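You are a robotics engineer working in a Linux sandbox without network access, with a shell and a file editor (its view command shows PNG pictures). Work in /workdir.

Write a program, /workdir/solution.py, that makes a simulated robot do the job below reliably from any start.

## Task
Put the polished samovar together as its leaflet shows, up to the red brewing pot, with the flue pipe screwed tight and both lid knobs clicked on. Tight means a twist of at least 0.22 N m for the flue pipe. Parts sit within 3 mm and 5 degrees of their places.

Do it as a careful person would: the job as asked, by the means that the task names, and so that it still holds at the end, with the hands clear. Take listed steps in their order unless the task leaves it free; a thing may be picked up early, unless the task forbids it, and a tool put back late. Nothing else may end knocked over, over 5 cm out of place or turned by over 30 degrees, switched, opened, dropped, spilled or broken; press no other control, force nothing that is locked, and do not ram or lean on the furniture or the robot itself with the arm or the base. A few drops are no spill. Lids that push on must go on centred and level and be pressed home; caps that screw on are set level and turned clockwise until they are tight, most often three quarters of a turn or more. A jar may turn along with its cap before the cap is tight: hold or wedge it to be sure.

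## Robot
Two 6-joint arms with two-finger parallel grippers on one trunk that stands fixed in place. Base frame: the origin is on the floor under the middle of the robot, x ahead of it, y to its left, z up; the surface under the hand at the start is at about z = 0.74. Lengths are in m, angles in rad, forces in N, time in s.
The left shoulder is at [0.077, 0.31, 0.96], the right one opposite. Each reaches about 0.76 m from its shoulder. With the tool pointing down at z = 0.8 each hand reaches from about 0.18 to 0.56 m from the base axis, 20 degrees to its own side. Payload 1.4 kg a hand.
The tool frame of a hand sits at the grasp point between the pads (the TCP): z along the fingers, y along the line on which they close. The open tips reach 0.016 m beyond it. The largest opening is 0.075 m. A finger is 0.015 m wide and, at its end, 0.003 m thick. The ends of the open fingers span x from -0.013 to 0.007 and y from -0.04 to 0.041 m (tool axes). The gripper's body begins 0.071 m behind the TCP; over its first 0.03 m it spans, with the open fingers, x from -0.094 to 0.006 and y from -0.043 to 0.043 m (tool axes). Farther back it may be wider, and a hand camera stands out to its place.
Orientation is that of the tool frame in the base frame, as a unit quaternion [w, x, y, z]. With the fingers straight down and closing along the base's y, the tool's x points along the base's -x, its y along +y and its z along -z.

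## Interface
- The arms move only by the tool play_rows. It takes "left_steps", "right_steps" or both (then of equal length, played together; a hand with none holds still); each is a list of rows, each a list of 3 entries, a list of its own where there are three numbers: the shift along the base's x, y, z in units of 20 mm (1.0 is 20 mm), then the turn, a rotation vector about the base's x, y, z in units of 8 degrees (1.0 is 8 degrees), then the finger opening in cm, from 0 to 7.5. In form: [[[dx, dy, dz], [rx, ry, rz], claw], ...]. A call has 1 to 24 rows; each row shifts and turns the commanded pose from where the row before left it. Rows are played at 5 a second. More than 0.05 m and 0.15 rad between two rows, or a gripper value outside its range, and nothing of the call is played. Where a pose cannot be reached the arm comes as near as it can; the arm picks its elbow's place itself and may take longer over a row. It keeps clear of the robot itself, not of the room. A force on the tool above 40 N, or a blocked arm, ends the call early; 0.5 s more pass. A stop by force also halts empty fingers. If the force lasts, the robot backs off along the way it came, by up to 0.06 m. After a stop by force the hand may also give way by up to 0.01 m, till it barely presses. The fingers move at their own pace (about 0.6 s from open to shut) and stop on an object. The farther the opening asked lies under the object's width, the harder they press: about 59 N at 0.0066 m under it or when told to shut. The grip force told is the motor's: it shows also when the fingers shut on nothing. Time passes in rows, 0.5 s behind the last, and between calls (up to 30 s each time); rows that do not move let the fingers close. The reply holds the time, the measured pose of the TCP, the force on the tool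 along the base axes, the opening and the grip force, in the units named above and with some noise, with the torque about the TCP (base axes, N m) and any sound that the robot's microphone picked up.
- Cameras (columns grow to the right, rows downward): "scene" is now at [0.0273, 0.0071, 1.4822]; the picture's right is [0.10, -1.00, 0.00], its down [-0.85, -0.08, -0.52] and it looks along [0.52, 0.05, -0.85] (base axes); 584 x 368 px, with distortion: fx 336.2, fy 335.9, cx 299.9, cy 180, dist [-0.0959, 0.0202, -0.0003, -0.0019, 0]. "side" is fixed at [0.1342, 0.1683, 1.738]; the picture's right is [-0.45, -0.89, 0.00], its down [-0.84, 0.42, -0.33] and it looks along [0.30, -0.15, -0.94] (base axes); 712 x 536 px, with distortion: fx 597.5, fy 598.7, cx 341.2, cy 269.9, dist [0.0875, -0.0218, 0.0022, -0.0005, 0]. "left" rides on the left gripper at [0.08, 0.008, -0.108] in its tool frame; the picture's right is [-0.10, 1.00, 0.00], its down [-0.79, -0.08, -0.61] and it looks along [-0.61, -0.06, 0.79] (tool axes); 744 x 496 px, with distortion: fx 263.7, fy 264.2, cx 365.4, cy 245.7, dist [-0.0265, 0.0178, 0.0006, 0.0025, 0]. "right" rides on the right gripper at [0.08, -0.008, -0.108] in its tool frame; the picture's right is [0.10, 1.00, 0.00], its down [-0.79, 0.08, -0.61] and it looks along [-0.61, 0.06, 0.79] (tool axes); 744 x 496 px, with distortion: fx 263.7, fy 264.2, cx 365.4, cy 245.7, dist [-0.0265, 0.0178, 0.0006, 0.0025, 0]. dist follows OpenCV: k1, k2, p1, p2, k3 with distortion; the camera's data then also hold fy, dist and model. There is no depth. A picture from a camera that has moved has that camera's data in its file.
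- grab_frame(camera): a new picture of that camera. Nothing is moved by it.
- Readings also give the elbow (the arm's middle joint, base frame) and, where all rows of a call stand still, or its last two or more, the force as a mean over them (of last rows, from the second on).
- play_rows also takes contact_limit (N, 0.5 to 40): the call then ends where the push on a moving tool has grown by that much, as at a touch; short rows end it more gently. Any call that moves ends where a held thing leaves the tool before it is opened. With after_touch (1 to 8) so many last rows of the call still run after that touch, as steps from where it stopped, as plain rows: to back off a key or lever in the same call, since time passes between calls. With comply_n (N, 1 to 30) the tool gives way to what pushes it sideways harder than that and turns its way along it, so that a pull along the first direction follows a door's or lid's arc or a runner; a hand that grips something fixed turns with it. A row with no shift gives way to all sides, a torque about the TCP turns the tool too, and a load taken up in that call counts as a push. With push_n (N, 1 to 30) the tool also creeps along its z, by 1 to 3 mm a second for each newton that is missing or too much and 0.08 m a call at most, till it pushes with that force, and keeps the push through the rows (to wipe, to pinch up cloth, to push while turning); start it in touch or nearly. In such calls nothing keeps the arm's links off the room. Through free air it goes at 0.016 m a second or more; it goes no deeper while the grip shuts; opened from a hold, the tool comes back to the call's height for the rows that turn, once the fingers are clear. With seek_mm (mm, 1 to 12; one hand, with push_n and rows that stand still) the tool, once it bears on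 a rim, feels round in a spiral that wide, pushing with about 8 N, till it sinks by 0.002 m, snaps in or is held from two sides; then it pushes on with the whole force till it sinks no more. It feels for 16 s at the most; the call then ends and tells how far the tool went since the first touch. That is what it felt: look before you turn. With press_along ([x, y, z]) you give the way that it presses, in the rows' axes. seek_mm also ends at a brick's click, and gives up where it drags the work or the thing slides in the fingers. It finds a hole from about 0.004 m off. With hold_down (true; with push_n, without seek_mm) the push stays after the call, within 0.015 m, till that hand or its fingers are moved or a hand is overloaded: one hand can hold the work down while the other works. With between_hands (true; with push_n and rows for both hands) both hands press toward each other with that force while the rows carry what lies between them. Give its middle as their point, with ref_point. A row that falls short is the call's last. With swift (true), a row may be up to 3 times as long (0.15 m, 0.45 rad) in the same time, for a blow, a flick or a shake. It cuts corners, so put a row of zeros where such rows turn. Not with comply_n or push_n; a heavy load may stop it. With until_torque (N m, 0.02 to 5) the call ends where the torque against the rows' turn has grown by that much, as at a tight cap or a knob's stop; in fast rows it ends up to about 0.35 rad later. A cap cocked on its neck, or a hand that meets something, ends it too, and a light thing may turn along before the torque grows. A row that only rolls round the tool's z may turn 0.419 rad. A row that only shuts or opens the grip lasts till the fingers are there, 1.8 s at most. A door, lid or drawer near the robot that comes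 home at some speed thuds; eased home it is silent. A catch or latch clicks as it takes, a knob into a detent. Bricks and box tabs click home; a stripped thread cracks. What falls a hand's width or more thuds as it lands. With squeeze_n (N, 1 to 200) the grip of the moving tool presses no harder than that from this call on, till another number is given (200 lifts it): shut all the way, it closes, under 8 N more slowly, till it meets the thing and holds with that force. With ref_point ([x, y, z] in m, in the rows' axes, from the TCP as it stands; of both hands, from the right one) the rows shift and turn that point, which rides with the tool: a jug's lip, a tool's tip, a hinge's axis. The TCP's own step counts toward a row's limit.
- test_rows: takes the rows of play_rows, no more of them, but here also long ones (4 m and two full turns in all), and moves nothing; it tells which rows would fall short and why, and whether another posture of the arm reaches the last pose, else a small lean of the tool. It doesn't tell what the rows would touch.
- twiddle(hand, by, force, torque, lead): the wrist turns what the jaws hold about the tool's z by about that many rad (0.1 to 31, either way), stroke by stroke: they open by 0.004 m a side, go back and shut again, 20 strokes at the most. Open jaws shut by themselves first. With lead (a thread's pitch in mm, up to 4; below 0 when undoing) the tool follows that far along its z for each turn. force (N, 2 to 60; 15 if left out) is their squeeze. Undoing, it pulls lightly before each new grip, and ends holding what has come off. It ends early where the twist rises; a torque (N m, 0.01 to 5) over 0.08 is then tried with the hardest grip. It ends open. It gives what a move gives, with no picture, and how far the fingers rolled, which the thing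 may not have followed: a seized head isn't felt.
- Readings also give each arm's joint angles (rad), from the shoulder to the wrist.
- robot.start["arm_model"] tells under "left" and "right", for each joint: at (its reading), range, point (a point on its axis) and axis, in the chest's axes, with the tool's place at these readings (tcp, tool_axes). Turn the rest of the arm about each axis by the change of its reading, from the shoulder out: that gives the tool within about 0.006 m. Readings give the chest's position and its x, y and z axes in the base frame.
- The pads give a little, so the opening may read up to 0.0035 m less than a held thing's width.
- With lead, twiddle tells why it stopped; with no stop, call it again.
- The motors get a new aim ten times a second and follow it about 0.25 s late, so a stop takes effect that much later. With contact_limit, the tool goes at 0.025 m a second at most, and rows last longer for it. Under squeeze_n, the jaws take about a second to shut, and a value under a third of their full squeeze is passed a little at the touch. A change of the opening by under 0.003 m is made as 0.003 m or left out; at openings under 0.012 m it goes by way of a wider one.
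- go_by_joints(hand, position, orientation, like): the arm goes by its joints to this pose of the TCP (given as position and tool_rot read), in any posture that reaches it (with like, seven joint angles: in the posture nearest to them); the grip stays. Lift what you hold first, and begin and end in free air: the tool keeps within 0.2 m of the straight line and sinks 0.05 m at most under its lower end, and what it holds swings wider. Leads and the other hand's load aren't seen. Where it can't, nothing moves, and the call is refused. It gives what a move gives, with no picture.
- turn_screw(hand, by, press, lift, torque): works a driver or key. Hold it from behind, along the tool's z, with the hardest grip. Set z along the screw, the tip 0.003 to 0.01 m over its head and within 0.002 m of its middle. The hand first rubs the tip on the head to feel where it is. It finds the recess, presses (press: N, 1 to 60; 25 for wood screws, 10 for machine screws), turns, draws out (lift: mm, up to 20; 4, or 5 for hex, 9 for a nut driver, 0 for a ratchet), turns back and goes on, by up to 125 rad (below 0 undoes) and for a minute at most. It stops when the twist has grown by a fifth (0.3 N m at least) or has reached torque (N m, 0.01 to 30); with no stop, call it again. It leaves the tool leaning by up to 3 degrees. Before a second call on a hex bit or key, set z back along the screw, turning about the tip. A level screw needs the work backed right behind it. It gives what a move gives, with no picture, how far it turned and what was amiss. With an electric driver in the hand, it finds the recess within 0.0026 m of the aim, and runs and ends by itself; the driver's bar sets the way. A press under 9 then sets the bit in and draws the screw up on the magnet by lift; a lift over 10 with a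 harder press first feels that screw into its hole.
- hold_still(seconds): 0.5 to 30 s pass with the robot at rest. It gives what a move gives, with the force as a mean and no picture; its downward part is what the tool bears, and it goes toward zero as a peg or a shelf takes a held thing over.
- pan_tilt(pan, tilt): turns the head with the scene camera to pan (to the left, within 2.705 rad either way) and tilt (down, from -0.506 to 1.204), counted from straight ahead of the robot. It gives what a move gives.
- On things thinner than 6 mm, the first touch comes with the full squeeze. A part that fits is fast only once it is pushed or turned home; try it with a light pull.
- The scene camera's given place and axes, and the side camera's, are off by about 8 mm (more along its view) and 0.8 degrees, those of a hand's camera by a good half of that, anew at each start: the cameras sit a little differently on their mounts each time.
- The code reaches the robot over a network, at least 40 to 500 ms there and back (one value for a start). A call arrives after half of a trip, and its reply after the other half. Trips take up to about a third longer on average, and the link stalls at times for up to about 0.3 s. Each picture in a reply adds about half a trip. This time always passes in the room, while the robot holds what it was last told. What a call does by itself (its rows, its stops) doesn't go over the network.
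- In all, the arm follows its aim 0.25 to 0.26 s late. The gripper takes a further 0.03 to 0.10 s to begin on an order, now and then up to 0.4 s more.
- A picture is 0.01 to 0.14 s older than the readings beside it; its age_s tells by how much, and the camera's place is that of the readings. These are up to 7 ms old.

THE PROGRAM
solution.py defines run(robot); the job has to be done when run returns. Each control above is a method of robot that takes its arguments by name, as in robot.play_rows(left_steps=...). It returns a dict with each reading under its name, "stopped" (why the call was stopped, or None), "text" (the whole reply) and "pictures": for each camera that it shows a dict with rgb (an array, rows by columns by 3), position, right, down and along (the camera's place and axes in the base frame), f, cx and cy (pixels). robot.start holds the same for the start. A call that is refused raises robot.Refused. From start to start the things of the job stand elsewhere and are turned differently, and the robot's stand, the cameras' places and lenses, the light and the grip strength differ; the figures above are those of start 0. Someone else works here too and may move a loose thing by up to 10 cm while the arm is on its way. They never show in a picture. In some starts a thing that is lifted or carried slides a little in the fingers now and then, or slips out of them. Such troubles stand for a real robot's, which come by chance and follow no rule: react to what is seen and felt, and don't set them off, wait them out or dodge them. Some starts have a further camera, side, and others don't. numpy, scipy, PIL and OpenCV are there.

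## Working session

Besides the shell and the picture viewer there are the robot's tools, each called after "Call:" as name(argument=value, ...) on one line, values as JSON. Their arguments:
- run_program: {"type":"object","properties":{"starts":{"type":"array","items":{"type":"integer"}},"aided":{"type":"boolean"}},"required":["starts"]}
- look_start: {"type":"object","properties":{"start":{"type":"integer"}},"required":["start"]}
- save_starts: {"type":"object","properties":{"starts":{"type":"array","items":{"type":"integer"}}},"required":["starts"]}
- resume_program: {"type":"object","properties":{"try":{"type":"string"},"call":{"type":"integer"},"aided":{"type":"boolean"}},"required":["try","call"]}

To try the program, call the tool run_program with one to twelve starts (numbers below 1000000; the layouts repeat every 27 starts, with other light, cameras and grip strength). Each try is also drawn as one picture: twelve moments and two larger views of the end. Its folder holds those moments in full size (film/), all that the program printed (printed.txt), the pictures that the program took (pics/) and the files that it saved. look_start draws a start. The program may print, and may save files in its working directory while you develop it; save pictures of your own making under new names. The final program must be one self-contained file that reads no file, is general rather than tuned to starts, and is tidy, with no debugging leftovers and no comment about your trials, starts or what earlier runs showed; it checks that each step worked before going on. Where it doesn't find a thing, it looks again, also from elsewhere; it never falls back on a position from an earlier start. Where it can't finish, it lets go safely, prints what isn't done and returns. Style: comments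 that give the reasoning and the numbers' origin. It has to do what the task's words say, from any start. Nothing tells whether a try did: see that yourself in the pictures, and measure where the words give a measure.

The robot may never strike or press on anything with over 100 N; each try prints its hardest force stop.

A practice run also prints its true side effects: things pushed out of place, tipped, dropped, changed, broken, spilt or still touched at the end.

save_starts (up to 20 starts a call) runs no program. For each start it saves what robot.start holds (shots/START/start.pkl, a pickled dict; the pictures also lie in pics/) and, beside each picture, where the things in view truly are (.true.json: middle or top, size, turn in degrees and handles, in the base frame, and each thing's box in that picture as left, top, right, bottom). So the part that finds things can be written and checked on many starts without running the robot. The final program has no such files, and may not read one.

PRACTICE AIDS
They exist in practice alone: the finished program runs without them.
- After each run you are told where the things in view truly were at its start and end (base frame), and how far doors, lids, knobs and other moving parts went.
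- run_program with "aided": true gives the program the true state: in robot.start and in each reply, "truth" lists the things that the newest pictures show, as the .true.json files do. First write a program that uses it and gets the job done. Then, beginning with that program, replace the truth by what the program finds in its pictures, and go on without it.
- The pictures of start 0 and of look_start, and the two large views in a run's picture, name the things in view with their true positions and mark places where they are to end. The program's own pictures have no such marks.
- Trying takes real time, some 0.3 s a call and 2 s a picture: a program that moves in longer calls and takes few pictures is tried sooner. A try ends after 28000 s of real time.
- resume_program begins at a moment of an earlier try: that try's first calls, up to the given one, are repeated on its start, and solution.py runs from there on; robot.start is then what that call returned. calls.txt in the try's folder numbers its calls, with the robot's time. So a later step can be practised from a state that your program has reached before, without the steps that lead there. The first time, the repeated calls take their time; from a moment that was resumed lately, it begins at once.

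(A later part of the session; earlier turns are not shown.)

View /workdir/runs/041_start120/film.png

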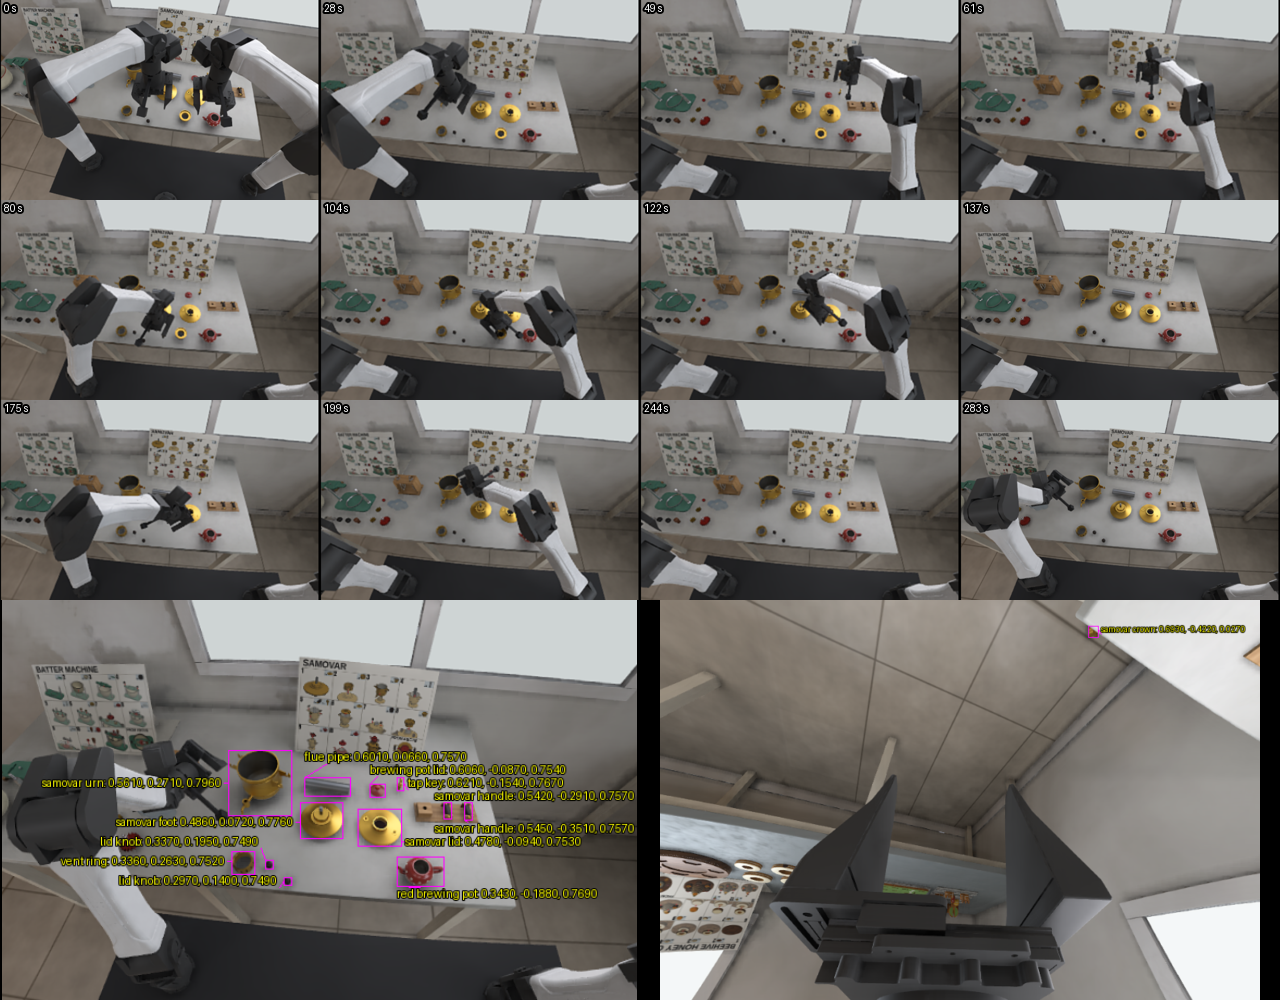

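```bash
cd /workdir && cat src/h_parts.py src/j_eyes.py
```

```text
# ----------------------------------------------------------------------------
# The parts, and the ways in which each can be held
# ----------------------------------------------------------------------------

TURNS = 24  # directions round a part's axis that are tried
PAD = np.array([-1, 0, 7]) * MM  # the middle of a fingertip's pad, in the tool's frame
TIP_CORNERS = np.array([[6.4, 0, 15.4], [-5, 0, 15.4]]) * MM


def turned(T, steps):
    return T @ pose(rot_z(2 * np.pi * steps / TURNS))


class Grip:
    """A way of holding a part; lengths in mm, angles in degrees. The fingers close along the part's y
    and are tilted about it by `tilt`, camera down. On a part that stands their tips end at `height`.
    On one that lies they cross its axis at `height` and end `past` beyond it. The pads may be `aside` of the
    axis, or stay `short` of it. `sides` are the steps by which the grip may be turned round the part; fingers
    that come `askew` turn the part as they shut."""

    def __init__(self, tilt, width, opening, height, past=None, aside=0, short=0, sides=range(TURNS), askew=0, cost=0,
                 axes=np.eye(3)):
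        rot = rot_y(-tilt * DEG) @ DOWN
        corners = (TIP_CORNERS - PAD) @ rot.T / MM
        pad = ((-np.sign(tilt) * short, aside, height - corners[:, 2].min()) if past is None
               else (np.sign(tilt) * (past - (np.sign(tilt) * corners[:, 0]).max()), aside, height))
        self.tools = [turned(pose(), side) @ pose(axes) @ pose(rot, np.array(pad) * MM - rot @ PAD) for side in sides]
        self.askew = pose(rot_z(askew * DEG))
        self.width, self.opening, self.cost = width * MM, opening * MM, cost + abs(askew) / 12


def grips(*size, tilts=(-30, -15, 0, 12, 24, 34, 41, 47, 52), **options):
    return [Grip(tilt, *size, **options) for tilt in tilts]


ACROSS = (0, TURNS // 2)
NEARLY_ACROSS = [side + step for side in ACROSS for step in range(-3, 4)]
ALONG = [square + tilt for square in (-90, 90) for tilt in (-35, -18, 0, 15, 28, 38, 43, 47)]
UPENDED = (-160, -145, -133, 120, 135, 150, 180)
PIPE_END = Grip(0, 34, 56, 112)
KNOB_SIDES = grips(18, 30, 3.5) + grips(18, 30, 13, past=5, tilts=ALONG, cost=2)
KEY_BOW = [  # by its faces, or by its edges
    *(grip for askew in (0, -15, 15, -30, 30) for grip in grips(4.5, 34, 28, sides=ACROSS, askew=askew)),
    *grips(31.4, 48, 27, sides=(6, 18), cost=1), *grips(31.4, 48, 27, sides=(5, 7, 17, 19), cost=3)]


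@dataclasses.dataclass(eq=False)
class Kind:
    name: str
    shape: Shape
    kg: float = 0
    fold: int = TURNS  # how often it looks the same in a full turn
    grips: list = ()
    rests: tuple = (0,)  # the tilts about its x (degrees) in which it can lie on the table, the usual one first
    mix_ups: list = (pose(),)  # the ways round that are hard to tell apart from afar

    def on_table(self, T, x=0.0, y=0.0):
        """The pose, turned as T, in which it rests on the table with its middle at (x, y)."""
        middle, lowest = apply(T, self.shape.centre), apply(T, self.shape.skin)[:, 2].min()
        return shifted(T, [x - middle[0], y - middle[1], TABLE_Z - lowest])

    def at_rest(self, T):
        """The pose nearest to T in which it rests on the table."""
        tilt = min(self.rests, key=lambda rest: abs(rest * DEG - angle_between(T[:3, 2], EZ)))
        axis = rot_z(bearing(T[:, 2])) @ rot_y(tilt * DEG) @ EZ
        return self.on_table(pose(swing(T[:3, 2], axis) @ T[:3, :3]), *apply(T, self.shape.centre)[:2])

    def ways_to_lie(self, rest):
        """Poses on the table, turned by steps that move its far end by about 15 mm."""
        T = self.on_table(pose(rot_x(rest * DEG)))
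        if rest % 180 == 0 and self.fold == TURNS or self in (FOOT, LID):  # their pads and pins hardly show
            return [T]
        span = 2.4 if self is LEAFLET else 2 * np.pi / (1 if rest else self.fold)
        reach = length(apply(T, self.shape.skin)[:, :2]).max()
        return [pose(rot_z(yaw)) @ T for yaw in np.linspace(-span / 2, span / 2, int(span * reach / 0.018) + 4, False)]

    def alike(self, T):
        """The poses that cannot be told from T."""
        ends = (T, T @ pose(rot_x(np.pi))) if self is HANDLE else (T,)
        return [turned(end, steps) for end in ends for steps in range(0, TURNS, TURNS // self.fold)]


def spins(span, step, first=0):
    return [pose(rot_z(angle * DEG)) for angle in first + np.arange(0, span, step)]


FOOT = Kind("foot", foot_shape(), 1.0, 6, grips(9.4, 35, 50), mix_ups=spins(60, 7.5))  # by its stud
RING = Kind("vent ring", ring_shape(), 0.04, TURNS, grips(54, 75, 5) + grips(54, 75, 12, past=7, tilts=ALONG, cost=3), (0, 90))
URN = Kind("urn", urn_shape(), 0.38, 1, [  # by its wall, away from the brackets
    grip for aside in (-58, 58) for grip in grips(4.5, 30, 90, tilts=(0, 15, 30), aside=aside, sides=NEARLY_ACROSS)],
    mix_ups=spins(360, 180))
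PIPE = Kind("flue pipe", pipe_shape(), 0.13, TURNS, grips(34, 48, 112, past=7, tilts=(45, 58, 70, 82)) + [
    grip for height in (24, 68, 112) for grip in grips(34, 44, height, past=6, tilts=ALONG, cost=abs(height - 68) / 80)],
    (90, 0, 180), [pose(rot_x(end) @ rot_y(askew * DEG), 68 * MM * EZ) @ pose(at=-68 * MM * EZ)
                   for end in (0, np.pi) for askew in range(-8, 9, 4)])
HANDLE = Kind("handle", handle_shape(), 0.01, TURNS, [  # by its middle, or by the ends of its pins
    *grips(17, 26, 0, past=6, tilts=ALONG),
    *(Grip(0, 54, 66, -6.5, axes=rot_x(way * np.pi / 2), cost=1.5) for way in (-1, 1))], (90,))
KEY = Kind("tap key", key_shape(), 0.02, 2, KEY_BOW + grips(31.4, 44, 36.9, past=2.5, tilts=ALONG, sides=(6, 18), cost=4),
           (0, 100), spins(180, 20))
LID = Kind("lid", lid_shape(), 0.13, 2, grips(44, 58, 18), mix_ups=spins(180, 7.5))  # by its collar
KNOB = Kind("lid knob", knob_shape(), 0.005, TURNS, KNOB_SIDES + [  # leaning sideways, by its ends, or standing on its head
    *(Grip(tilt, 18, 28, 7, aside=11 * np.sin(lean * DEG), short=5, axes=rot_x(lean * DEG), cost=2)
      for tilt in (-32, -26) for lean in (-22, -15, 15, 22)),
    *(Grip(0, 19, 30, -4.5, aside=9.5 * way, axes=rot_x(way * np.pi / 2), cost=3) for way in (-1, 1)),
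    *grips(17.5, 30, 4.5, past=6, tilts=(-140, -133, 145), cost=3)], (0, 88, 180))
CROWN = Kind("crown", crown_shape(), 0.05, TURNS, [  # by its rim, or by its neck
    *grips(60, 75, 16), *grips(60, 75, 24, past=7, tilts=ALONG, cost=3), *grips(45.8, 66, 5, past=7, tilts=UPENDED, cost=3)],
    (0, 71, 180))
POT = Kind("brewing pot", pot_shape(), 0.1, 1, grips(72, 75, 18, sides=NEARLY_ACROSS), mix_ups=spins(360, 180))
CAP = Kind("brewing pot lid", cap_shape(), 0.02, TURNS, [  # by its knob, or by its rim
    *grips(15, 34, 16), *grips(15, 30, 19.5, tilts=(51, 53, 55), short=4, cost=1),
    *grips(46, 64, 7.7, past=7, tilts=ALONG, cost=3)], (0, 131))
HOLDER = Kind("polishing holder", holder_shape(), 0, 1, grips(39.5, 56, 11, sides=range(0, TURNS, 6)))  # is only slid
LEAFLET = Kind("leaflet", leaflet_shape(), fold=1)


class Thing(Body):
    def __init__(self, world, kind):
        super().__init__(world, None, pose(), np.zeros(6), kind.shape)
        world.things.append(self)
        self.kind = kind
        self.found = False
        self.first_place = None
        self.false_places = []  # where it seemed to be, till it was looked at from close by
        self.maybe_hidden = False  # it is missing, but may still be where it was
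        self.strayed = False  # it has been lost, and may lie in any way
        self.examined = False  # from close by, since it was last found
        self.put_back = 0  # how often, as it did not look right in the hand
        self.seat = None  # where it has been put in

    def __str__(self):
        return "the " + self.kind.name

    def set_found(self, found, maybe_hidden=False):
        self.examined, self.seat, self.maybe_hidden = False, None, maybe_hidden
        self.strayed |= not found
        for thing in self.group():
            thing.found = found

    def middle(self):
        return apply(self.pose(), self.shape.centre)

    def skin(self):
        return apply(self.pose(), self.shape.skin)

    def hangs_over(self, thing):
        """Whether `thing` would knock it on being lifted."""
        gaps = [self.shape.distance(apply(inverse(self.pose()), thing.skin() + lift * MM * EZ), 3 * MM).min()
                for lift in range(0, 50, 10)]
        return min(gaps) < min(gaps[0] - 2 * MM, 0)

    def mix_ups(self):
        # From afar, small round things look much the same however they have fallen.
        if self.kind in (KNOB, CROWN, CAP) and self.strayed and not self.parent:
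            return [inverse(self.pose()) @ self.kind.on_table(spin @ pose(rot_x(rest * DEG)), *self.middle()[:2])
                    for rest in self.kind.rests for spin in spins(360, 20 if rest % 180 else 360)]
        return self.kind.mix_ups

    def call_in_doubt(self):
        self.examined, self.strayed = False, True

    def group(self):
        """Itself and all that it carries, the largest first."""
        return sorted((thing for thing in self.world.things if thing.rides_on(self)), key=lambda t: -t.shape.radius)


# ----------------------------------------------------------------------------
# Looking
# ----------------------------------------------------------------------------

GONE = 0.2  # the quality of fit under which a thing is surely not there


class Eyes:
    def __init__(self, robot, world):
        self.robot, self.world = robot, world
        self.head = Body(world, None, pose())
        self.head_camera = Body(world, self.head, pose(), spread((8, 8, 14), 0.8))
        for arm in world.arms:
            self.see_fingers(arm, Picture(robot.start["pictures"][arm.side], arm.camera))

    def see_fingers(self, arm, picture):
        """The fingers show how the camera sits on its mount."""
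        for finger in arm.fingers.values():
            self.world.sight([picture], finger)

    def picture(self, arm=None):
        """A new picture from a hand, or from the head."""
        def grab(name, camera):
            return Picture(self.robot.grab_frame(camera=name)["pictures"][name], camera)

        if not arm:
            picture = grab("scene", self.head_camera)
            self.head.local = picture.told
            return picture
        # A picture is a little older than the place told with it, so the arm has to be at rest.
        for attempt in range(4):
            if attempt:
                arm.take_in(self.robot.hold_still(seconds=0.5))
            picture = grab(arm.side, arm.camera)
            off = change_between(arm.reading @ arm.mount, picture.told)
            if length(off[:3]) < 2.5 * MM:
                arm.mount = nudged(arm.mount, 0.05 * off)  # single readings are rounded; their mean is not
                break
        arm.read_pose(picture.told @ inverse(arm.mount))
        arm.renew_play()
        if not arm.held:
            self.see_fingers(arm, picture)
        return picture

    def take_stock(self, picture, enough=99, but=(), within=FAR):
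        """Places the camera by the things that show best, till `enough` of them fit. Gives up those that
        are not where they were."""
        world, eye, qualities = self.world, picture.camera.pose()[:3, 3], {}
        for thing in sorted(world.things, key=lambda t: length(t.middle() - eye) / np.sqrt(t.shape.radius)):
            # The leaflet's drawings are known too roughly to go by, and so is the pipe till its ends are told apart.
            rough = thing.kind is LEAFLET or thing.kind is PIPE and not thing.examined
            if (enough and thing.found and thing not in but and not rough
                    and isinstance(thing.root(), Thing) and length(thing.middle() - eye) < within
                    and (quality := world.sight([picture], thing)) is not None):
                qualities[thing] = quality
                enough -= quality > FITS
        for thing in world.things:
            group = thing.group()
            best = max(qualities.get(each, 0) for each in group)
            if (thing.found and not (thing.seat and thing.parent) and best < FITS and group[0] in qualities
                    and world.in_plain_view(picture, group[0])
                    and (self.track([picture], group[0], thing) or 0) < FITS and best < GONE):
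                thing.set_found(False, maybe_hidden=True)

    def glance(self):
        """Takes stock from the head. Its view is always the same, so its errors would add up in the filter."""
        before = self.world.state()
        self.take_stock(self.picture())
        self.world.restore(before)

    def track(self, pictures, seen, moved):
        """Fits the thing `seen`, allowing that `moved` has been pushed a little or has slid in the fingers."""
        def guess():
            if isinstance(moved.parent, Linkage):
                self.world.loosen(moved, spread((3, 0.7, 5), (2, 5, 2)), moved.parent.pose() @ pose(at=PAD))
            elif moved.parent:
                self.world.loosen(moved, spread(3, 5))
            else:
                self.world.loosen(moved, spread((5, 5, 0.1), (0.1, 0.1, 8)), pose(at=moved.pose()[:3, 3]))
            return 0.12 if isinstance(moved.parent, Thing) else 0.05  # by so much it has to fit better
        return self.world.sight(pictures, seen, [lambda: 0, guess])

    def views(self, arms, but):
        """New pictures from these hands, each placed by two things other than those in `but`."""
        pictures = [self.picture(arm) for arm in arms]
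        for picture in pictures:
            self.take_stock(picture, 2, but)
        return pictures

    def look(self, arms, thing, under=None):
        """Fits `thing`, and the part `under` it, to new pictures from these hands. Gives them, and the thing's quality."""
        pictures = self.views(arms, but=[thing, under])
        if under:
            self.track(pictures, under, under.root())
        quality = self.track(pictures, thing.group()[0], thing)
        if thing.kind is POT:  # its round body fits at any turn, and a fit catches its spout only from 3 degrees off
            Poll(thing, spins(51, 5, first=-25)).count(pictures, to_beat=10)
        return pictures, quality

    def check(self, arms, thing, under=None):
        """Looks, and gives `thing` up if it is not there."""
        pictures, quality = self.look(arms, thing, under)
        if quality is not None and quality < CHANCE:
            thing.set_found(False, maybe_hidden=isinstance(thing.parent, Thing))
            raise Setback(f"{thing} is not where it should be")
        return pictures

    def search(self, arm=None):
        """Takes a picture, and looks in it for all that is missing."""
        self.take_stock(picture := self.picture(arm))
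        for thing in self.world.things:
            if thing.maybe_hidden:
                thing.set_found(True)
                if not (self.world.in_plain_view(picture, largest := thing.group()[0])
                        and (self.world.sight([picture], largest) or 0) > FITS):
                    thing.set_found(False, maybe_hidden=True)
        if not arm:
            self.world.sight([picture], self.world.trunk)
        search = Search(self.world, picture)
        for thing in self.world.things:
            if not thing.found and (thing.parent is None or thing.parent.found):
                search.find(thing)
        return search


class Poll:
    """Tells which way round a thing lies. Each of `turns`, a change of its pose, is tried in each
    view, and the evidence adds up. `lead` is by how many edge points the best is ahead."""

    def __init__(self, thing, turns):
        self.thing, self.world, self.turns = thing, thing.world, np.array(turns)
        self.votes, self.lead = np.zeros(len(turns)), 0.0

    def guess(self, by):
        self.world.turn(self.thing, by)
        if self.thing.kind.fold < TURNS:
            self.world.loosen(self.thing, spread(0.5, (0, 0, 8)))
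        elif len(self.turns) > 1:  # a fit with its ends mixed up has left it some millimetres off
            self.world.loosen(self.thing, spread((4.5, 4.5, 1), (1.5, 1.5, 5)), pose(at=self.thing.middle()))
        return 0

    def count(self, pictures, to_beat=0.0):
        """Whether the thing fits these pictures in some way. Takes the best way, if its lead is over `to_beat`."""
        seen = self.thing.group()[0]
        trials = [trial for by in self.turns for trial in self.world.trials(pictures, seen, [lambda: self.guess(by)])]
        if len(trials) < len(self.turns) or max(trial.quality for trial in trials) < FITS:
            return False
        self.votes += [trial.evidence for trial in trials]
        best = self.votes.argmax()
        same, near = seen.kind.alike(trials[best].pose), (14 if seen.kind.fold < TURNS else 45) * DEG
        rivals = [all(length(change_between(T, trial.pose)[3:]) > near for T in same) for trial in trials]
        self.lead = self.votes[best] - self.votes[rivals].max(initial=0)
        if self.lead > to_beat and trials[best].quality > FITS:
            self.world.restore(trials[best].state)
            self.turns = inverse(self.turns[best]) @ self.turns
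        return True
```

```bash
cd /workdir && cat exp/e9.py && cat tools/cycles.py && cat tools/yaws.py && cat tools/twists.py && cat tmp/x.py
```

```text
# experiment: tighten and undo the pipe again and again
POLICIES={'now':lambda stiff,s,n:15+2*s if stiff else 7,'c7':lambda stiff,s,n:7+3*max(n-4,0) if stiff else 7}
def angles(h,arm):
    h.robot.grab_frame(camera='scene');h.robot.grab_frame(camera=arm.side);u={t['name']:t for t in D['truth']};f=u['samovar foot']
    return np.array([f['yaw'],u['samovar urn']['yaw']-f['yaw'],u['flue pipe']['yaw']-f['yaw'],1e3*f['centre'][0],1e3*f['centre'][1],bearing(arm.pose()[:,0])/DEG-u['flue pipe']['yaw']])
def run(robot):
    robot=Spy(robot);rng=np.random.default_rng(1)
    try:
        h=Job(robot)
        for seat in [None,*SEATS[:3]]: h.persist(seat)
        foot,urn,pipe=h.the(FOOT),h.the(URN),h.the(PIPE)
        def rolled(T,angle):
            axis=pose(at=foot.pose()[:3,3]);return axis@pose(rot_z(angle))@inverse(axis)@T
        move=Planner(pipe).picks(grips=[PIPE_END])[0];arm=move.arm;h.grasp(pipe,move)
        def regrip(back_off):
            h.let_go(arm,foot);back=[arm.pose()]
            while slack(arm.posture(T:=rolled(back[-1],0.15)))>REACH_SLACK: back.append(T)
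            back.append(rolled(back[-1],-back_off))
            arm.follow([arm.posture(T) for T in back],10*MM)
            h.world.loosen(foot,spread((5,5,0),0));h.world.loosen(urn,spread(0,(0,0,8)));Poll(foot,spins(97,6,first=-48)).count([h.eyes.picture(arm)])
            h.eyes.look(h.busy,pipe,urn)
            turn=bearing(back[-1][:,0])-bearing(arm.grip.tools[0][:,0])
            arm.settle(pose(rot_z(turn),np.r_[foot.pose()[:2,3],pipe.pose()[2,3]])@arm.grip.tools[0],within=1*MM)
            arm.set_opening(0);h.take_hold(arm,pipe)
        first=angles(h,arm)
        for n in range(CYCLES):
            name=list(POLICIES)[1 if n%3!=2 else 0]
            for push in(8,20,30,30):
                regrip(1.8);a0=angles(h,arm);T=arm.pose();tw=[]
                for step in(.07,.07,.2,.3,rng.uniform(.3,.6)):
                    T=rolled(T,step);T[2,3]=arm.pose()[2,3];arm.glide(T,push=push);tw.append(arm.reply[arm.side+'_moment'][2])
                a=angles(h,arm);log('UNDO',push,wrap(a-a0,360),tw)
                if wrap(a-first,360)[2]>25: break
            else: log('STUCK');break
            regrip(rng.uniform(0,.5));a=angles(h,arm)
            T=arm.pose();stiff=strained=count=0;tw=[]
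            while slack(arm.posture(T:=rolled(T,-0.07 if stiff else -0.3)))>REACH_SLACK:
                T[2,3]=arm.pose()[2,3];arm.glide(T,push=min(POLICIES[name](stiff,strained,count),25));twist=arm.reply[arm.side+'_moment'][2];tw.append(round(100*twist));twist-=.08
                stiff=4 if twist>.12 else max(stiff-1,0);strained+=twist>.27;count=count+1 if stiff else 0
                if twist>.38 or strained>5: break
            arm.bear_down(2);b=angles(h,arm)
            log('CYCLE',name,'change',wrap(b-a,360),'end %.0f'%wrap(b-first,360)[2],tw)
        flush()
    except Exception:
        import traceback;log(traceback.format_exc());_print(traceback.format_exc()[-100:])
    raise RuntimeError('experiment over')
import re,sys,glob,numpy as np,collections
R=collections.defaultdict(list)
for d in sorted(glob.glob(f'/workdir/runs/{int(sys.argv[1]):03d}_start*'),key=lambda d:int(d.split('start')[1])):
    L=open(d+'/log.txt').read();s=d.split('start')[1];n=0
    for m in re.finditer(r'CYCLE (\S+) change \[(.*?)\] end (\S+) (\[.*\])',L):
        c=np.array(m[2].split(),float);R[m[1]].append((s,c,float(m[3]),eval(m[4])));n+=1
    print(s,n,'STUCK'*('STUCK' in L),'TB'*('Traceback' in L),end='; ')
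print()
for k,v in R.items():
    C=np.array([x[1] for x in v]);print(k,len(v),'urn>3:',(abs(C[:,1])>3).sum(),'slip>10:',(abs(C[:,5])>10).sum(),'foot turned>5:',(abs(C[:,0])>5).sum(),'drift>4:',(np.hypot(C[:,3],C[:,4])>4).sum(),'last twist',np.percentile([x[3][-1] for x in v],[0,10,50,90,100]))
    for s,c,e,t in v:
        if abs(c[1])>3 or abs(c[0])>12 or len(sys.argv)>2 and abs(c[5])>10: print('  ',s,c.round().astype(int).tolist(),int(e),*t)
import pickle,numpy as np,sys,glob,re
for d in sorted(glob.glob(f'/workdir/runs/{int(sys.argv[1]):03d}_start*'),key=lambda d:int(d.split('start')[1])):
    L=open(d+'/log.txt').read();m=re.search(r'\[(\d+) \d+s\] === STATE 3pipe',L)
    if not m: continue
    f=open(d+'/snaps.pkl','rb');last=None;out=''
    while 1:
        try: x=pickle.load(f)
        except EOFError: break
        if x['call']<int(m[1]): continue
        u={t['name']:t for t in x['truth']};r=np.array([u[k]['yaw'] for k in('samovar foot','vent ring','samovar urn')]+[1e3*v for v in u['samovar foot']['centre'][:2]])
        if last is None: last=r;out+=f'rel {(r[0]-r[2]+30)%60-30:.0f};'
        d_=(r-last+180)%360-180
        if np.abs(d_).max()>1.5: out+=f" {x['call']}:{d_.round().astype(int).tolist()}";last=r
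    print(d.split('start')[1],out,'tight at',(re.search(r'\[(\d+) \d+s\] === STATE 4hand',L) or [0,0])[1])
import re,sys,glob
for d in sorted(sum((glob.glob(f'/workdir/runs/{int(r):03d}_start*') for r in sys.argv[1:]),[]),key=lambda d:int(d.split('start')[1])):
    L=open(d+'/log.txt').read();L=L[L.find('STATE 3pipe'):L.find('STATE 4handle')];out=[]
    for l in L.split('\n'):
        if m:=re.search(r'glide . err \[(.*?)\] z (\S+) \[.*?, .*?, (.*?)\] (-?\d\.\d+)',l): out.append('%d'%round(100*float(m[4]))+('*' if float(m[3])>9.5 else ''))
        elif 'opening 0.0' in l: out.append('|')
    print(d.split('start')[1].rjust(3),' '.join(out[-24:]))
CYCLES=15
```

```bash
cd /workdir && export OMP_NUM_THREADS=1 && python tools/cycles.py 41 | cut -c1-260 | head -70
```

```text
4 10 STUCK ; 6 9 STUCK ; 78 15  ; 97 1 STUCK ; 101 15  ; 105 15  ; 108 15  ; 115 4 STUCK ; 120 0  TB; 124 15  ; 
c7 67 urn>3: 5 slip>10: 18 foot turned>5: 2 drift>4: 1 last twist [47.  48.  54.  64.8 69. ]
   4 [-26, 18, -74, 1, -11, -46] -17 6 9 24 32 4 11 9 7 8 10 9 37 35 49
   97 [-4, 17, -92, -2, -2, -29] -23 7 9 6 9 9 9 21 31 54
   105 [-4, 11, -63, -2, 2, -28] -1 8 6 12 7 23 33 43 56
   115 [-4, 4, -55, 0, 3, -24] -1 6 5 12 19 48
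   124 [-10, 15, -65, 3, 2, -11] 0 2 8 11 9 32 51
now 32 urn>3: 1 slip>10: 11 foot turned>5: 1 drift>4: 0 last twist [47.  48.2 58.5 69.5 82. ]
   101 [-6, 7, -64, 0, 0, -58] -2 4 8 20 28 11 7 10 11 7 18 22 2 52
```

```bash
cd /workdir && sed -n 1,108p src/c_arm.py | cut -c1-170 | grep -n -i -B1 -A12 "finger" | head -90; grep -n -A10 "def pipe_shape" src/d_shapes.py; grep -n -A14 "def urn_shape" src/d_shapes.py
```

```text
83-
84:def _finger(sign):
85:    """A finger in the tool's frame (mm), with its pad at y = 0; measured in the hand cameras."""
86-    def level(z, front, back, inner, outer):
87-        return [(x, sign * y, z) for x in (front, back) for y in (inner, outer)]
88-    tip, bend, root = (level(15.4, 6.4, -5, 0, 3), level(-6.2, 6.4, -23.4, 0.2, 6.3),
89-                       level(-40, 7.2, -55.3, 2.8, 17.7))
90-    base = [Hull(HAND, level(-39, 8, -56, 2, 19) + level(-52, 9, -94, 2, 24) + level(-62, 9, -94, 2, 24))]
91-    slide = box(HAND, (-14, 9), (-48, 24), (-71, -55)) if sign > 0 else box(HAND, (-94, -74), (-24, 48), (-71, -55))
92-    return Shape(Hull(HAND, tip + bend), Hull(HAND, bend + root), rough=base + [slide])
93-
94-
95:FINGERS = {sign: _finger(sign) for sign in (-1, 1)}
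96-PALM = Shape(rough=[box(HAND, (-95, 7), (-50, 50), (-87, -64)), rod(HAND, (-44, 0, -87), (-44, 0, -186), 30),
97-                    box(HAND, (-92, -72), (-22, 22), (-105, -87))])
98-CAMERA_STALK = Shape(rough=[rod(HAND, (-16, 0, -116), (72, 0, -116), 12), Hull(HAND, [
99-    (x, y, z) for x, z in ((96.6, -95.2), (63.4, -120.8), (110.6, -113.4), (77.4, -139)) for y in (-22, 22)])])
100-# The links in their joints' frames, as (joint, from, to, radius) in mm.
101-LIMBS = [(0, (0, 0, -60), (20, 0, 0), 55), (1, (0, 0, 0), (0, 0, 264), 50), (2, (0, 0, 0), (-60, 0, 60), 50),
102-         (2, (-60, 0, 60), (-60, 0, 245), 40), (3, (0, 0, -10), (0, 0, 45), 48), (3, (-80, 0, 74), (-35, 0, 74), 38)]
103-LIMB_SHAPES = [(j, Shape(rough=[rod(HAND, a - 0.6 * r * unit(np.subtract(b, a)),
104-                                    b + 0.6 * r * unit(np.subtract(b, a)), r)])) for j, a, b, r in LIMBS]
105-TRUNK = Shape(box(HAND, (-80, 161), (-415, 415), (805, 890)),
106-              rough=[box(HAND, (-80, 125), (-400, 400), (740, 805)), rod(HAND, (-40, 0, 890), (-40, 0, 1400), 45)])
107-
39:def pipe_shape():
40-    return Shape(Lathe(STEEL, [(0, 20, BLACK), (5, 20, BLACK), (5, 0), (17, 0), (17, 134), (16, 136),
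41-                               (14.4, 136, BLACK), (14.4, 30, BLACK), (0, 30)]))
42-
43-
44-def handle_shape():
45-    """Unlike the others it lies along z, with its middle at 0."""
46-    half = [(8.5, 7.1), (7.9, 13), (5.7, 18.2)]
47-    return Shape(Lathe(BLACK, [(0, -27, BRASS), (2.8, -27, BRASS), (2.8, -18.2), *((r, -z) for r, z in half[::-1]),
48-                               *half, (2.8, 18.2, BRASS), (2.8, 27, BRASS), (0, 27)]))
49-
25:def urn_shape():
26-    outside = [(6, 7), (28.5, 7), (29.5, 0), (33, 0), (33, 7.6), (48.4, 12.9), (54.7, 21.6), (58.5, 39.7),
27-               (58.5, 100.8), (59.2, 101), (59.2, 109), (60, 110), (60, 112)]
28-    inside = [(r, z, TIN) for r, z in ((56.4, 112), (56.2, 42), (51, 25), (44, 16), (30, 11))] + [(6, 11, BLACK)]
29-    hook = ([(53.5, 71.8), (77.4, 81.5), (77.4, 97.8), (53.5, 97.8)],
30-            list(itertools.product((77.4, 84.7), (81.5, 87))), list(itertools.product((84.7, 91), (81.5, 97.8))))
31-    hooks = [Hull(BRASS, [(sx * x, sy * y, z) for x, z in piece for y in (19.7, 22.3)])
32-             for piece in hook for sx in (-1, 1) for sy in (-1, 1)]
33-    barrel = [(0, 21.8), (7.4, 21.8), (9.4, 23.8), (9.4, 46.2), (6.3, 46.2), (5.8, 44.7), (5.8, 25), (0, 25)]
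34-    spout = [(0, -93, 33.5, 3.6), (0, -102.5, 33.5, 3.6), (0, -108.4, 28.6, 3.6), (0, -111.2, 17.3, 3.6)]
35-    return Shape(Lathe(BRASS, outside + inside), *hooks, Lathe(BRASS, barrel, (0, -86, 0)),
36-                 rod(BRASS, (0, -56, 33.5), (0, -79, 33.5), 5.1), *tube(BRASS, spout))
37-
38-
39-def pipe_shape():
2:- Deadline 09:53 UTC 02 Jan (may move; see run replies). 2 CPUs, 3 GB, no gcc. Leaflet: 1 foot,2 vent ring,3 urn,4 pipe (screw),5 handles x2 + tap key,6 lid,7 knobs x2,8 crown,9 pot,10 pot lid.
3-- exp/base.py: fk/ik + Bot for experiments (log.pkl in run dir). tools/mont.py (mont, zoom, load), tools/lay.py (truth(s)). shots/0..39 saved.
4-- play_rows gives no pictures; commanded pose persists between calls; friction deadband ~ +-2.5 mm. Table always z=.74.
5-- Leaflet plan view: all parts yaw 0 (tap -y, handles +-x, lid pins +-x, key bow along x, pot spout -x, foot's 4 feet on its axes). Leaflet is pushable: never touch. Moving job parts isn't a side effect.
--
--
26:- Run 017 (starts 1,4,6,9,10,13; truth-free code): 9 OK; 1 done (arm blocked call 1129, crown grasp x3, pot 3.5 mm); 4 lid grasp width fails; 6 crown falsely lost/found (1261); 10 handle doesn't go in (1265), left holding; 13 pipe upside down.
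27-- 017 causes: (4,1) command silently desynced (row fell short?) -> detect+resume; (1) robot's own margin to trunk plate is larger than mine -> map with test_rows + don't repeat failed picks; HOLD fires too often (reading vs picture pose differ). tools/lg.sh RUN START from to [width] [grep -v]
28-- A row that falls short gives no 'stopped' but a text line "right hand out of reach, approached as far as the arm can: row 7 (...short by..)" and resets the command. grab_frame has no readings. reading-vs-picture pose noise ~.5 mm. Run 020 = test_rows map of self clearance (exp/e4.py).
29-- 020: trunk is solid below plate; robot's self check ignores camera stalk; hand can hit OWN upper arm when q2>2.3,q3>1 (not in Space yet)
--
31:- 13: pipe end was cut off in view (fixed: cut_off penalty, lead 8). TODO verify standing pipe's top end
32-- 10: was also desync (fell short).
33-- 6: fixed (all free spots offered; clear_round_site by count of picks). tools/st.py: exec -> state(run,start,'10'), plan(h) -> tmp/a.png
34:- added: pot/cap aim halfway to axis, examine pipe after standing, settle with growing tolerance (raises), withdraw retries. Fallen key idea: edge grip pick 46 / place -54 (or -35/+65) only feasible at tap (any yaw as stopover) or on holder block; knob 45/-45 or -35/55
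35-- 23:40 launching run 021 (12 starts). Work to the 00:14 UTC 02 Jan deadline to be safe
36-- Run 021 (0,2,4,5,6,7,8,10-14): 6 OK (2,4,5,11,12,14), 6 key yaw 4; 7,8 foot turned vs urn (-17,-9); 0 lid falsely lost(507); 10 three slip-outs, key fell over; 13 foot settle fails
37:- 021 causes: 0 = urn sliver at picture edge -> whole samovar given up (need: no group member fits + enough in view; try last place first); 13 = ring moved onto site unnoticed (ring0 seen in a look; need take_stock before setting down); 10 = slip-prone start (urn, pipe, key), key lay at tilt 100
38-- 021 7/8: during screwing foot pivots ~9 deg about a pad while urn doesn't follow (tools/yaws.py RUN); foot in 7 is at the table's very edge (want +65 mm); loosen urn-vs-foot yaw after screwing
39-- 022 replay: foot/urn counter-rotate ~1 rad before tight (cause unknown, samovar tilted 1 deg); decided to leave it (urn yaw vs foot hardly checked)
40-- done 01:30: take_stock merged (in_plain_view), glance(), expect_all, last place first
--
46:- Run 025 (3,15-25; aided logging): OK 3,15,16,17,18,20,22,24 (15, 24 handle 2.8 mm); FAIL 19 handle not in, 21 no room for ring, 23 pipe slipped then not where it should be, 25 crown on floor
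47:- 025/25: pipe overhung table edge -> table box too big -> measure edges from picture (tools/tb.py: scenes())
48:- 025/23: dropped pipe revived in mid-air by 'last place first' (only revive if given up by take_stock); 025/21: table box too small on left + no fallback for held thing
49:- pipe total turn 1092-1102 deg in all 20 (tight ramp starts ~1082; tools/turns.py). Under 24 N push the twist sometimes drops (pipe spins back ~58 deg, urn turns 17) in 6/20; 025/19 urn yaw then lost -> need urn yaw search after screwing
50-- TODO after 025: A table edges, B maybe_hidden, C set_aside fallback, D push 15+2*strained & urn yaw search, E seated handicap .12, F other-arm margin + park watcher in back_off; then fallen knob/key
```

```bash
cd /workdir && cat exp/dev.py | cut -c1-220; cat exp/e3.py | cut -c1-220; ls runs/034_start105; grep -n "STATE 4handle\|STATE 3pipe" runs/034_start*/log.txt | cut -c1-90
```

```text
# ---- development hooks ----
import pickle,time,sys,os,json
np.set_printoptions(precision=1,suppress=True,linewidth=200)
U=spread(1,1);LOG=open('log.txt','w');D=dict(pic=0,call=0,t=0,truth={},robot=None);SNAPS=open('snaps.pkl','wb')
_print=print
def log(*a,raw=0):
    if not raw: flush()
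    _print(f"[{D['call']} {D['t']:.0f}s]",*a,file=LOG,flush=True)
KIND={'samovar foot':'foot','vent ring':'ring','samovar urn':'urn','flue pipe':'pipe','samovar lid':'lid','lid knob':'knob','samovar crown':'crown','red brewing pot':'pot','brewing pot lid':'cap','tap key':'key','samovar
def true_pose(t):
    k=KIND[t['name']];R=rot_z(t['yaw']*DEG);c=np.array(t['centre'])
    if k=='handle': return pose(R@rot_x(np.pi/2),c)
    if k=='pipe':
        if t['tilt']<80: return None
        R=R@rot_y(np.pi/2);return pose(R,c-R@[0,0,.068])
    if t['tilt']>1: return None
    c=c-R@{'urn':[0,-.027,0],'pot':[.002,0,0],'holder':[.068,0,0]}.get(k,[0,0,0]);c[2]=t['foot_top_z'][0]
    return pose(R,c)
SHORT={id(globals()[k.upper()].shape):k for k in [*KIND.values(),'leaflet']}
def nm(t): return SHORT.get(id(t.shape),'f') if t else '-'
class Spy:
    def __init__(s,robot): s.r=robot;s.start=robot.start;s.Refused=robot.Refused;D['robot']=s
    def __getattr__(s,n):
        def f(**kw):
            if n!='grab_frame': flush()
            r=getattr(s.r,n)(**kw);D['call']+=1;D['t']=r.get('t',D['t']);D['last']=r
            if r.get('pictures'): D['pic']+=1;D['data']=list(r['pictures'].values())[0];D['truth']=[u for u in D['truth'] if u['name'] not in [v['name'] for v in r.get('truth',[])]]+r.get('truth',[])
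            if n=='hold_still': log('HOLD')
            if r.get('stopped'): log('STOPPED',r['stopped'])
            for l in r.get('text','').split('\n'):
                if l and not l.startswith(('left_','right_','t:','chest','head pan')) and (k:=''.join(c for c in l if not c.isdigit())) not in D.setdefault('common',set()):
                    log('TEXT',l[:400],raw=1)
                    if not any(x in l for x in ('heard','short','command')): D['common'].add(k)
            return r
        return f
def hook(cls,name,after=None,before=None):
    f=getattr(cls,name)
    def g(*a,**k):
        if before: before(*a,**k)
        r=f(*a,**k)
        if after: after(r,*a,**k)
        return r
    setattr(cls,name,g)
def true_of(t):
    c=[u for u in D['truth'] if KIND.get(u['name'])==nm(t)]
    return min(c,key=lambda u:length(u['centre']-t.middle())) if c else None
PEND=[];FITLOG=[]
def flush():
    for n,c,p in PEND:
        w=p.camera.world;a=p.camera.parent;arm=isinstance(a,Linkage)
        pickle.dump(dict(pic=n,call=c,side=a.side if arm else 'scene',cam=p.camera.pose(),tool=a.pose() if arm else None,width=a.width if arm else 0,things=[(nm(t),t.pose(),None,nm(t.parent) if isinstance(t.parent,Thing)
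    if PEND: log('look',''.join(getattr(p.camera.parent,'side','s')[0] for n,c,p in PEND),' '.join(FITLOG),raw=1)
    PEND.clear();FITLOG.clear()
hook(Eyes,'picture',lambda p,*a:PEND.append((D['pic'],D['call'],p)),lambda *a:FITLOG and flush())
hook(World,'sight',lambda q,w,ps,b,*g:q is not None and not g and nm(b)!='f' and FITLOG.append(f'{nm(b)[:4]}{q*100:.0f}'))
def tr(u): return f"true {np.array(u['centre'][:2])*1e3} {np.array(u['foot_top_z'])*1e3} t{u['tilt']} y{u['yaw']}" if u else ''
_track=Eyes.track
def track(e,ps,seen,moved):
    T0=moved.local;q=_track(e,ps,seen,moved);T=seen.pose();d=change_between(T0,moved.local)
    FITLOG.append(f"| {nm(seen)} q{(q or 0)*100:.0f} d{length(d[:3])*1e3:.1f},{length(d[3:])/DEG:.1f} {T[:3,3]*1e3} t{angle_between(T[:3,2],EZ)/DEG:.1f} {tr(true_of(seen))}");return q
Eyes.track=track
hook(Poll,'count',lambda r,p,*a,**k:FITLOG.append(f"| TURN {nm(t:=p.thing)} {'' if r else 'NOFIT '}lead {p.lead:.1f} yaw {bearing(t.pose()[:,2*(t.kind.fold==TURNS)])/DEG:.0f} t{angle_between(t.pose()[:3,2],EZ)/DEG:.0f} {
hook(Search,'find',lambda r,s,t:FITLOG.append(f"| FIND {nm(t)} {t.middle()*1e3 if t.found else 'NO'}"))
def after_glide(r,a,T,*x,**k):
    spot=a.held.local[:,3] if a.held else [0,0,0,1]
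    log('  glide',a.side[0],'err',((a.pose()-T)@spot)[:3]*1e3,'z %.1f'%((a.pose()@spot)[2]*1e3),a.reply[a.side+'_force'],a.reply[a.side+'_moment'][2] if 'push' in k else 'L' if 'learn' in k else '','dw %.1f'%((a.width-a.
hook(Arm,'glide',after_glide)
hook(Arm,'set_opening',lambda r,a,*x,**k:log('  opening %.1f width %.1f'%(a.opening*1e3,a.width*1e3),a.reply[a.side+'_gripper_force']))
hook(Space,'way_to',lambda r,s,g:log('  way',s.arm.side[0],r and len(r),g))
import io
def _named():
    N={}
    for k,v in globals().items():
        if isinstance(v,Kind): N.update({k:v,k+'s':v.shape},**{f'{k}{i}':g for i,g in enumerate(v.grips)})
    return dict(N,pe=PIPE_END,f1=FINGERS[1],f2=FINGERS[-1],robot=D['robot'],**{f'seat{i}':s for i,s in enumerate(SEATS)})
def save_state(h,name):
    ids={id(v):k for k,v in _named().items()};P=pickle.Pickler(f:=open(f'state_{name}.pkl','wb'));P.persistent_id=lambda o:ids.get(id(o)) or ('class'+o.__name__ if isinstance(o,type) and globals().get(o.__name__) is o el
    R=[a.reply for a in h.arms]
    for a in h.arms: a.reply=None
    P.dump((h,D['call']));f.close()
    for a,r in zip(h.arms,R): a.reply=r
    log('=== STATE',name,'cpu %.0f'%time.process_time())
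def load_state(f):
    N=_named();P=pickle.Unpickler(open(f,'rb'));P.persistent_load=lambda k:globals()[k[5:]] if k.startswith('class') else N[k];h,D['call']=P.load();return h
RESUME=None
LAST=99
def log_move(s,t,m): log('MOVE',nm(t),m.arm.side,'cost %.1f'%m.cost,'tilt %.0f'%(angle_between(m.tool[:3,2],-EZ)/DEG),'w %.0f'%(m.grip.width*1e3),'from',t.middle()[:2]*1e3,'to',m.goal[:3,3]*1e3);D.setdefault('moves',[]).
hook(Hands,'pick',before=log_move);hook(Hands,'grasp',before=lambda s,t,m:t.kind is HOLDER and log_move(s,t,m))
hook(Search,'room_heading',lambda r,s,a:log('HEADING %.1f leaflet %.1f'%(r/DEG,a/DEG)));hook(Survey,'find_all',lambda r,h,*a:log('TRUNK',change_between(pose(),h.world.trunk.pose())/U))
hook(Arm,'bear_down',lambda r,a,p:log('  bear',p,'z %.1f'%(a.held.pose()[2,3]*1e3),a.reply[a.side+'_force']))
hook(Job,'nearest_fit',lambda T,h,t,seat:log('SITS',nm(t),change_between(T,t.pose())/U))
_vp=viewpoint
def viewpoint(arms,thing,T,slant,unlike=(),*a,**k):
    t0=time.process_time();arm,tool=_vp(arms,thing,T,slant,unlike,*a,**k);m=apply(T,thing.shape.centre)
    if arm: v=(tool@arm.mount)[:3,3]-m;log('VIEW',nm(thing),arm.side,'d %.2f el %.0f'%(length(v),90-angle_between(v,EZ)/DEG),'apart',[round(angle_between(v,p-m)/DEG) for p in unlike],'cpu %.1f'%(time.process_time()-t0))
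    else: log('VIEW',nm(thing),'NONE cpu %.1f'%(time.process_time()-t0))
    return arm,tool
def print(*a): log('PRINT',*a);D.setdefault('said',[]).append(f"{D['call']}:"+' '.join(a).replace('Trying again: ','')[:44])
def verdict(robot):
    robot.grab_frame(camera='scene');T={}
    for u in D['truth']: T.setdefault(KIND.get(u['name']),[]).append(u)
    if 'urn' not in T: return ''
    u=T['urn'][0];R=rot_z(u['yaw']*DEG);o=np.array(T['foot'][0]['centre']);o[2]=0;out='';worst=0
    for k,at,fold in[('ring',(0,0,782),0),('urn',(0,-28.7,843),1),('pipe',(0,0,866),0),('key',(0,-86,841),2),('handle',(81,0,877),0),('handle',(-81,0,877),0),('lid',(0,0,906),2),('knob',(44,0,916),0),('knob',(-44,0,916),
        e,v=min(((R.T@(v['centre']-o)*1e3-at,v) for v in T[k]),key=lambda x:length(x[0]));a=wrap(v['yaw']-u['yaw'],360/fold) if fold else 0
        log('END',k,e,'yaw %.0f tilt'%a,v['tilt']);worst=max(worst,length(e))
        if length(e)>2.5 or abs(a)>3.5 or v['tilt']>3 and k!='handle': out+=f' {k}:{length(e):.1f}mm,{a:.0f}d,t{v["tilt"]}'
    return 'OK %.1f'%worst if not out else 'CHECK'+out[:150]
_persist=Job.persist
def persist(h,seat=None):
    i=SEATS.index(seat)+1 if seat else 0
    if i>LAST or i<D.get('first',0): return
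    save_state(h,f'{i}{SHORT[id(seat.kind.shape)] if seat else "foot"}');_persist(h,seat)
Job.persist=persist
hook(Job,'place_foot',before=lambda h:h.site is None and save_state(h,'0surveyed'))
_run=run
def run(robot):
    robot=Spy(robot)
    try:
        if RESUME:
            import re;h=load_state(RESUME);Job.__init__=lambda s,r:s.__dict__.update(h.__dict__);D['first']=int(re.search(r'state_(\d+)',RESUME)[1])
            for a in h.arms: a.reply=robot.start
        _run(robot);v=verdict(robot);log('VERDICT',v,D.get('said'));_print(v,'cpu %.0f'%time.process_time(),D.get('said',[])[:6])
    except Exception:
        import traceback;log(traceback.format_exc());_print(traceback.format_exc()[-500:])
_persist2=Job.persist
def persist(h,seat=None):
    try: _persist2(h,seat)
    except Exception:
        import traceback;log(traceback.format_exc());raise
Job.persist=persist
calls.txt
film
film.png
log.txt
pics
printed.txt
snaps.pkl
solution.py
state_0foot.pkl
state_0surveyed.pkl
state_10crown.pkl
state_11pot.pkl
state_12cap.pkl
state_1ring.pkl
state_2urn.pkl
state_3pipe.pkl
state_4handle.pkl
state_5handle.pkl
state_6key.pkl
state_7lid.pkl
state_8knob.pkl
state_9knob.pkl
runs/034_start105/log.txt:236:[251 393s] === STATE 3pipe cpu 34
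runs/034_start105/log.txt:422:[484 715s] === STATE 4handle cpu 47
runs/034_start106/log.txt:228:[249 400s] === STATE 3pipe cpu 34
runs/034_start106/log.txt:388:[448 692s] === STATE 4handle cpu 46
runs/034_start107/log.txt:244:[278 513s] === STATE 3pipe cpu 35
runs/034_start107/log.txt:388:[460 819s] === STATE 4handle cpu 46
runs/034_start108/log.txt:185:[185 325s] === STATE 3pipe cpu 30
runs/034_start108/log.txt:374:[420 719s] === STATE 4handle cpu 45
runs/034_start109/log.txt:211:[213 381s] === STATE 3pipe cpu 36
runs/034_start109/log.txt:395:[442 695s] === STATE 4handle cpu 50
runs/034_start110/log.txt:165:[168 298s] === STATE 3pipe cpu 27
runs/034_start110/log.txt:330:[369 610s] === STATE 4handle cpu 40
runs/034_start111/log.txt:214:[243 508s] === STATE 3pipe cpu 30
runs/034_start111/log.txt:377:[442 847s] === STATE 4handle cpu 41
runs/034_start112/log.txt:173:[179 303s] === STATE 3pipe cpu 30
runs/034_start112/log.txt:372:[434 627s] === STATE 4handle cpu 45
runs/034_start113/log.txt:207:[225 364s] === STATE 3pipe cpu 33
runs/034_start113/log.txt:356:[404 622s] === STATE 4handle cpu 45
runs/034_start114/log.txt:223:[238 318s] === STATE 3pipe cpu 34
runs/034_start114/log.txt:377:[434 585s] === STATE 4handle cpu 45
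runs/034_start115/log.txt:239:[257 455s] === STATE 3pipe cpu 37
runs/034_start115/log.txt:419:[479 788s] === STATE 4handle cpu 50
runs/034_start116/log.txt:150:[145 266s] === STATE 3pipe cpu 28
runs/034_start116/log.txt:295:[322 544s] === STATE 4handle cpu 38
```

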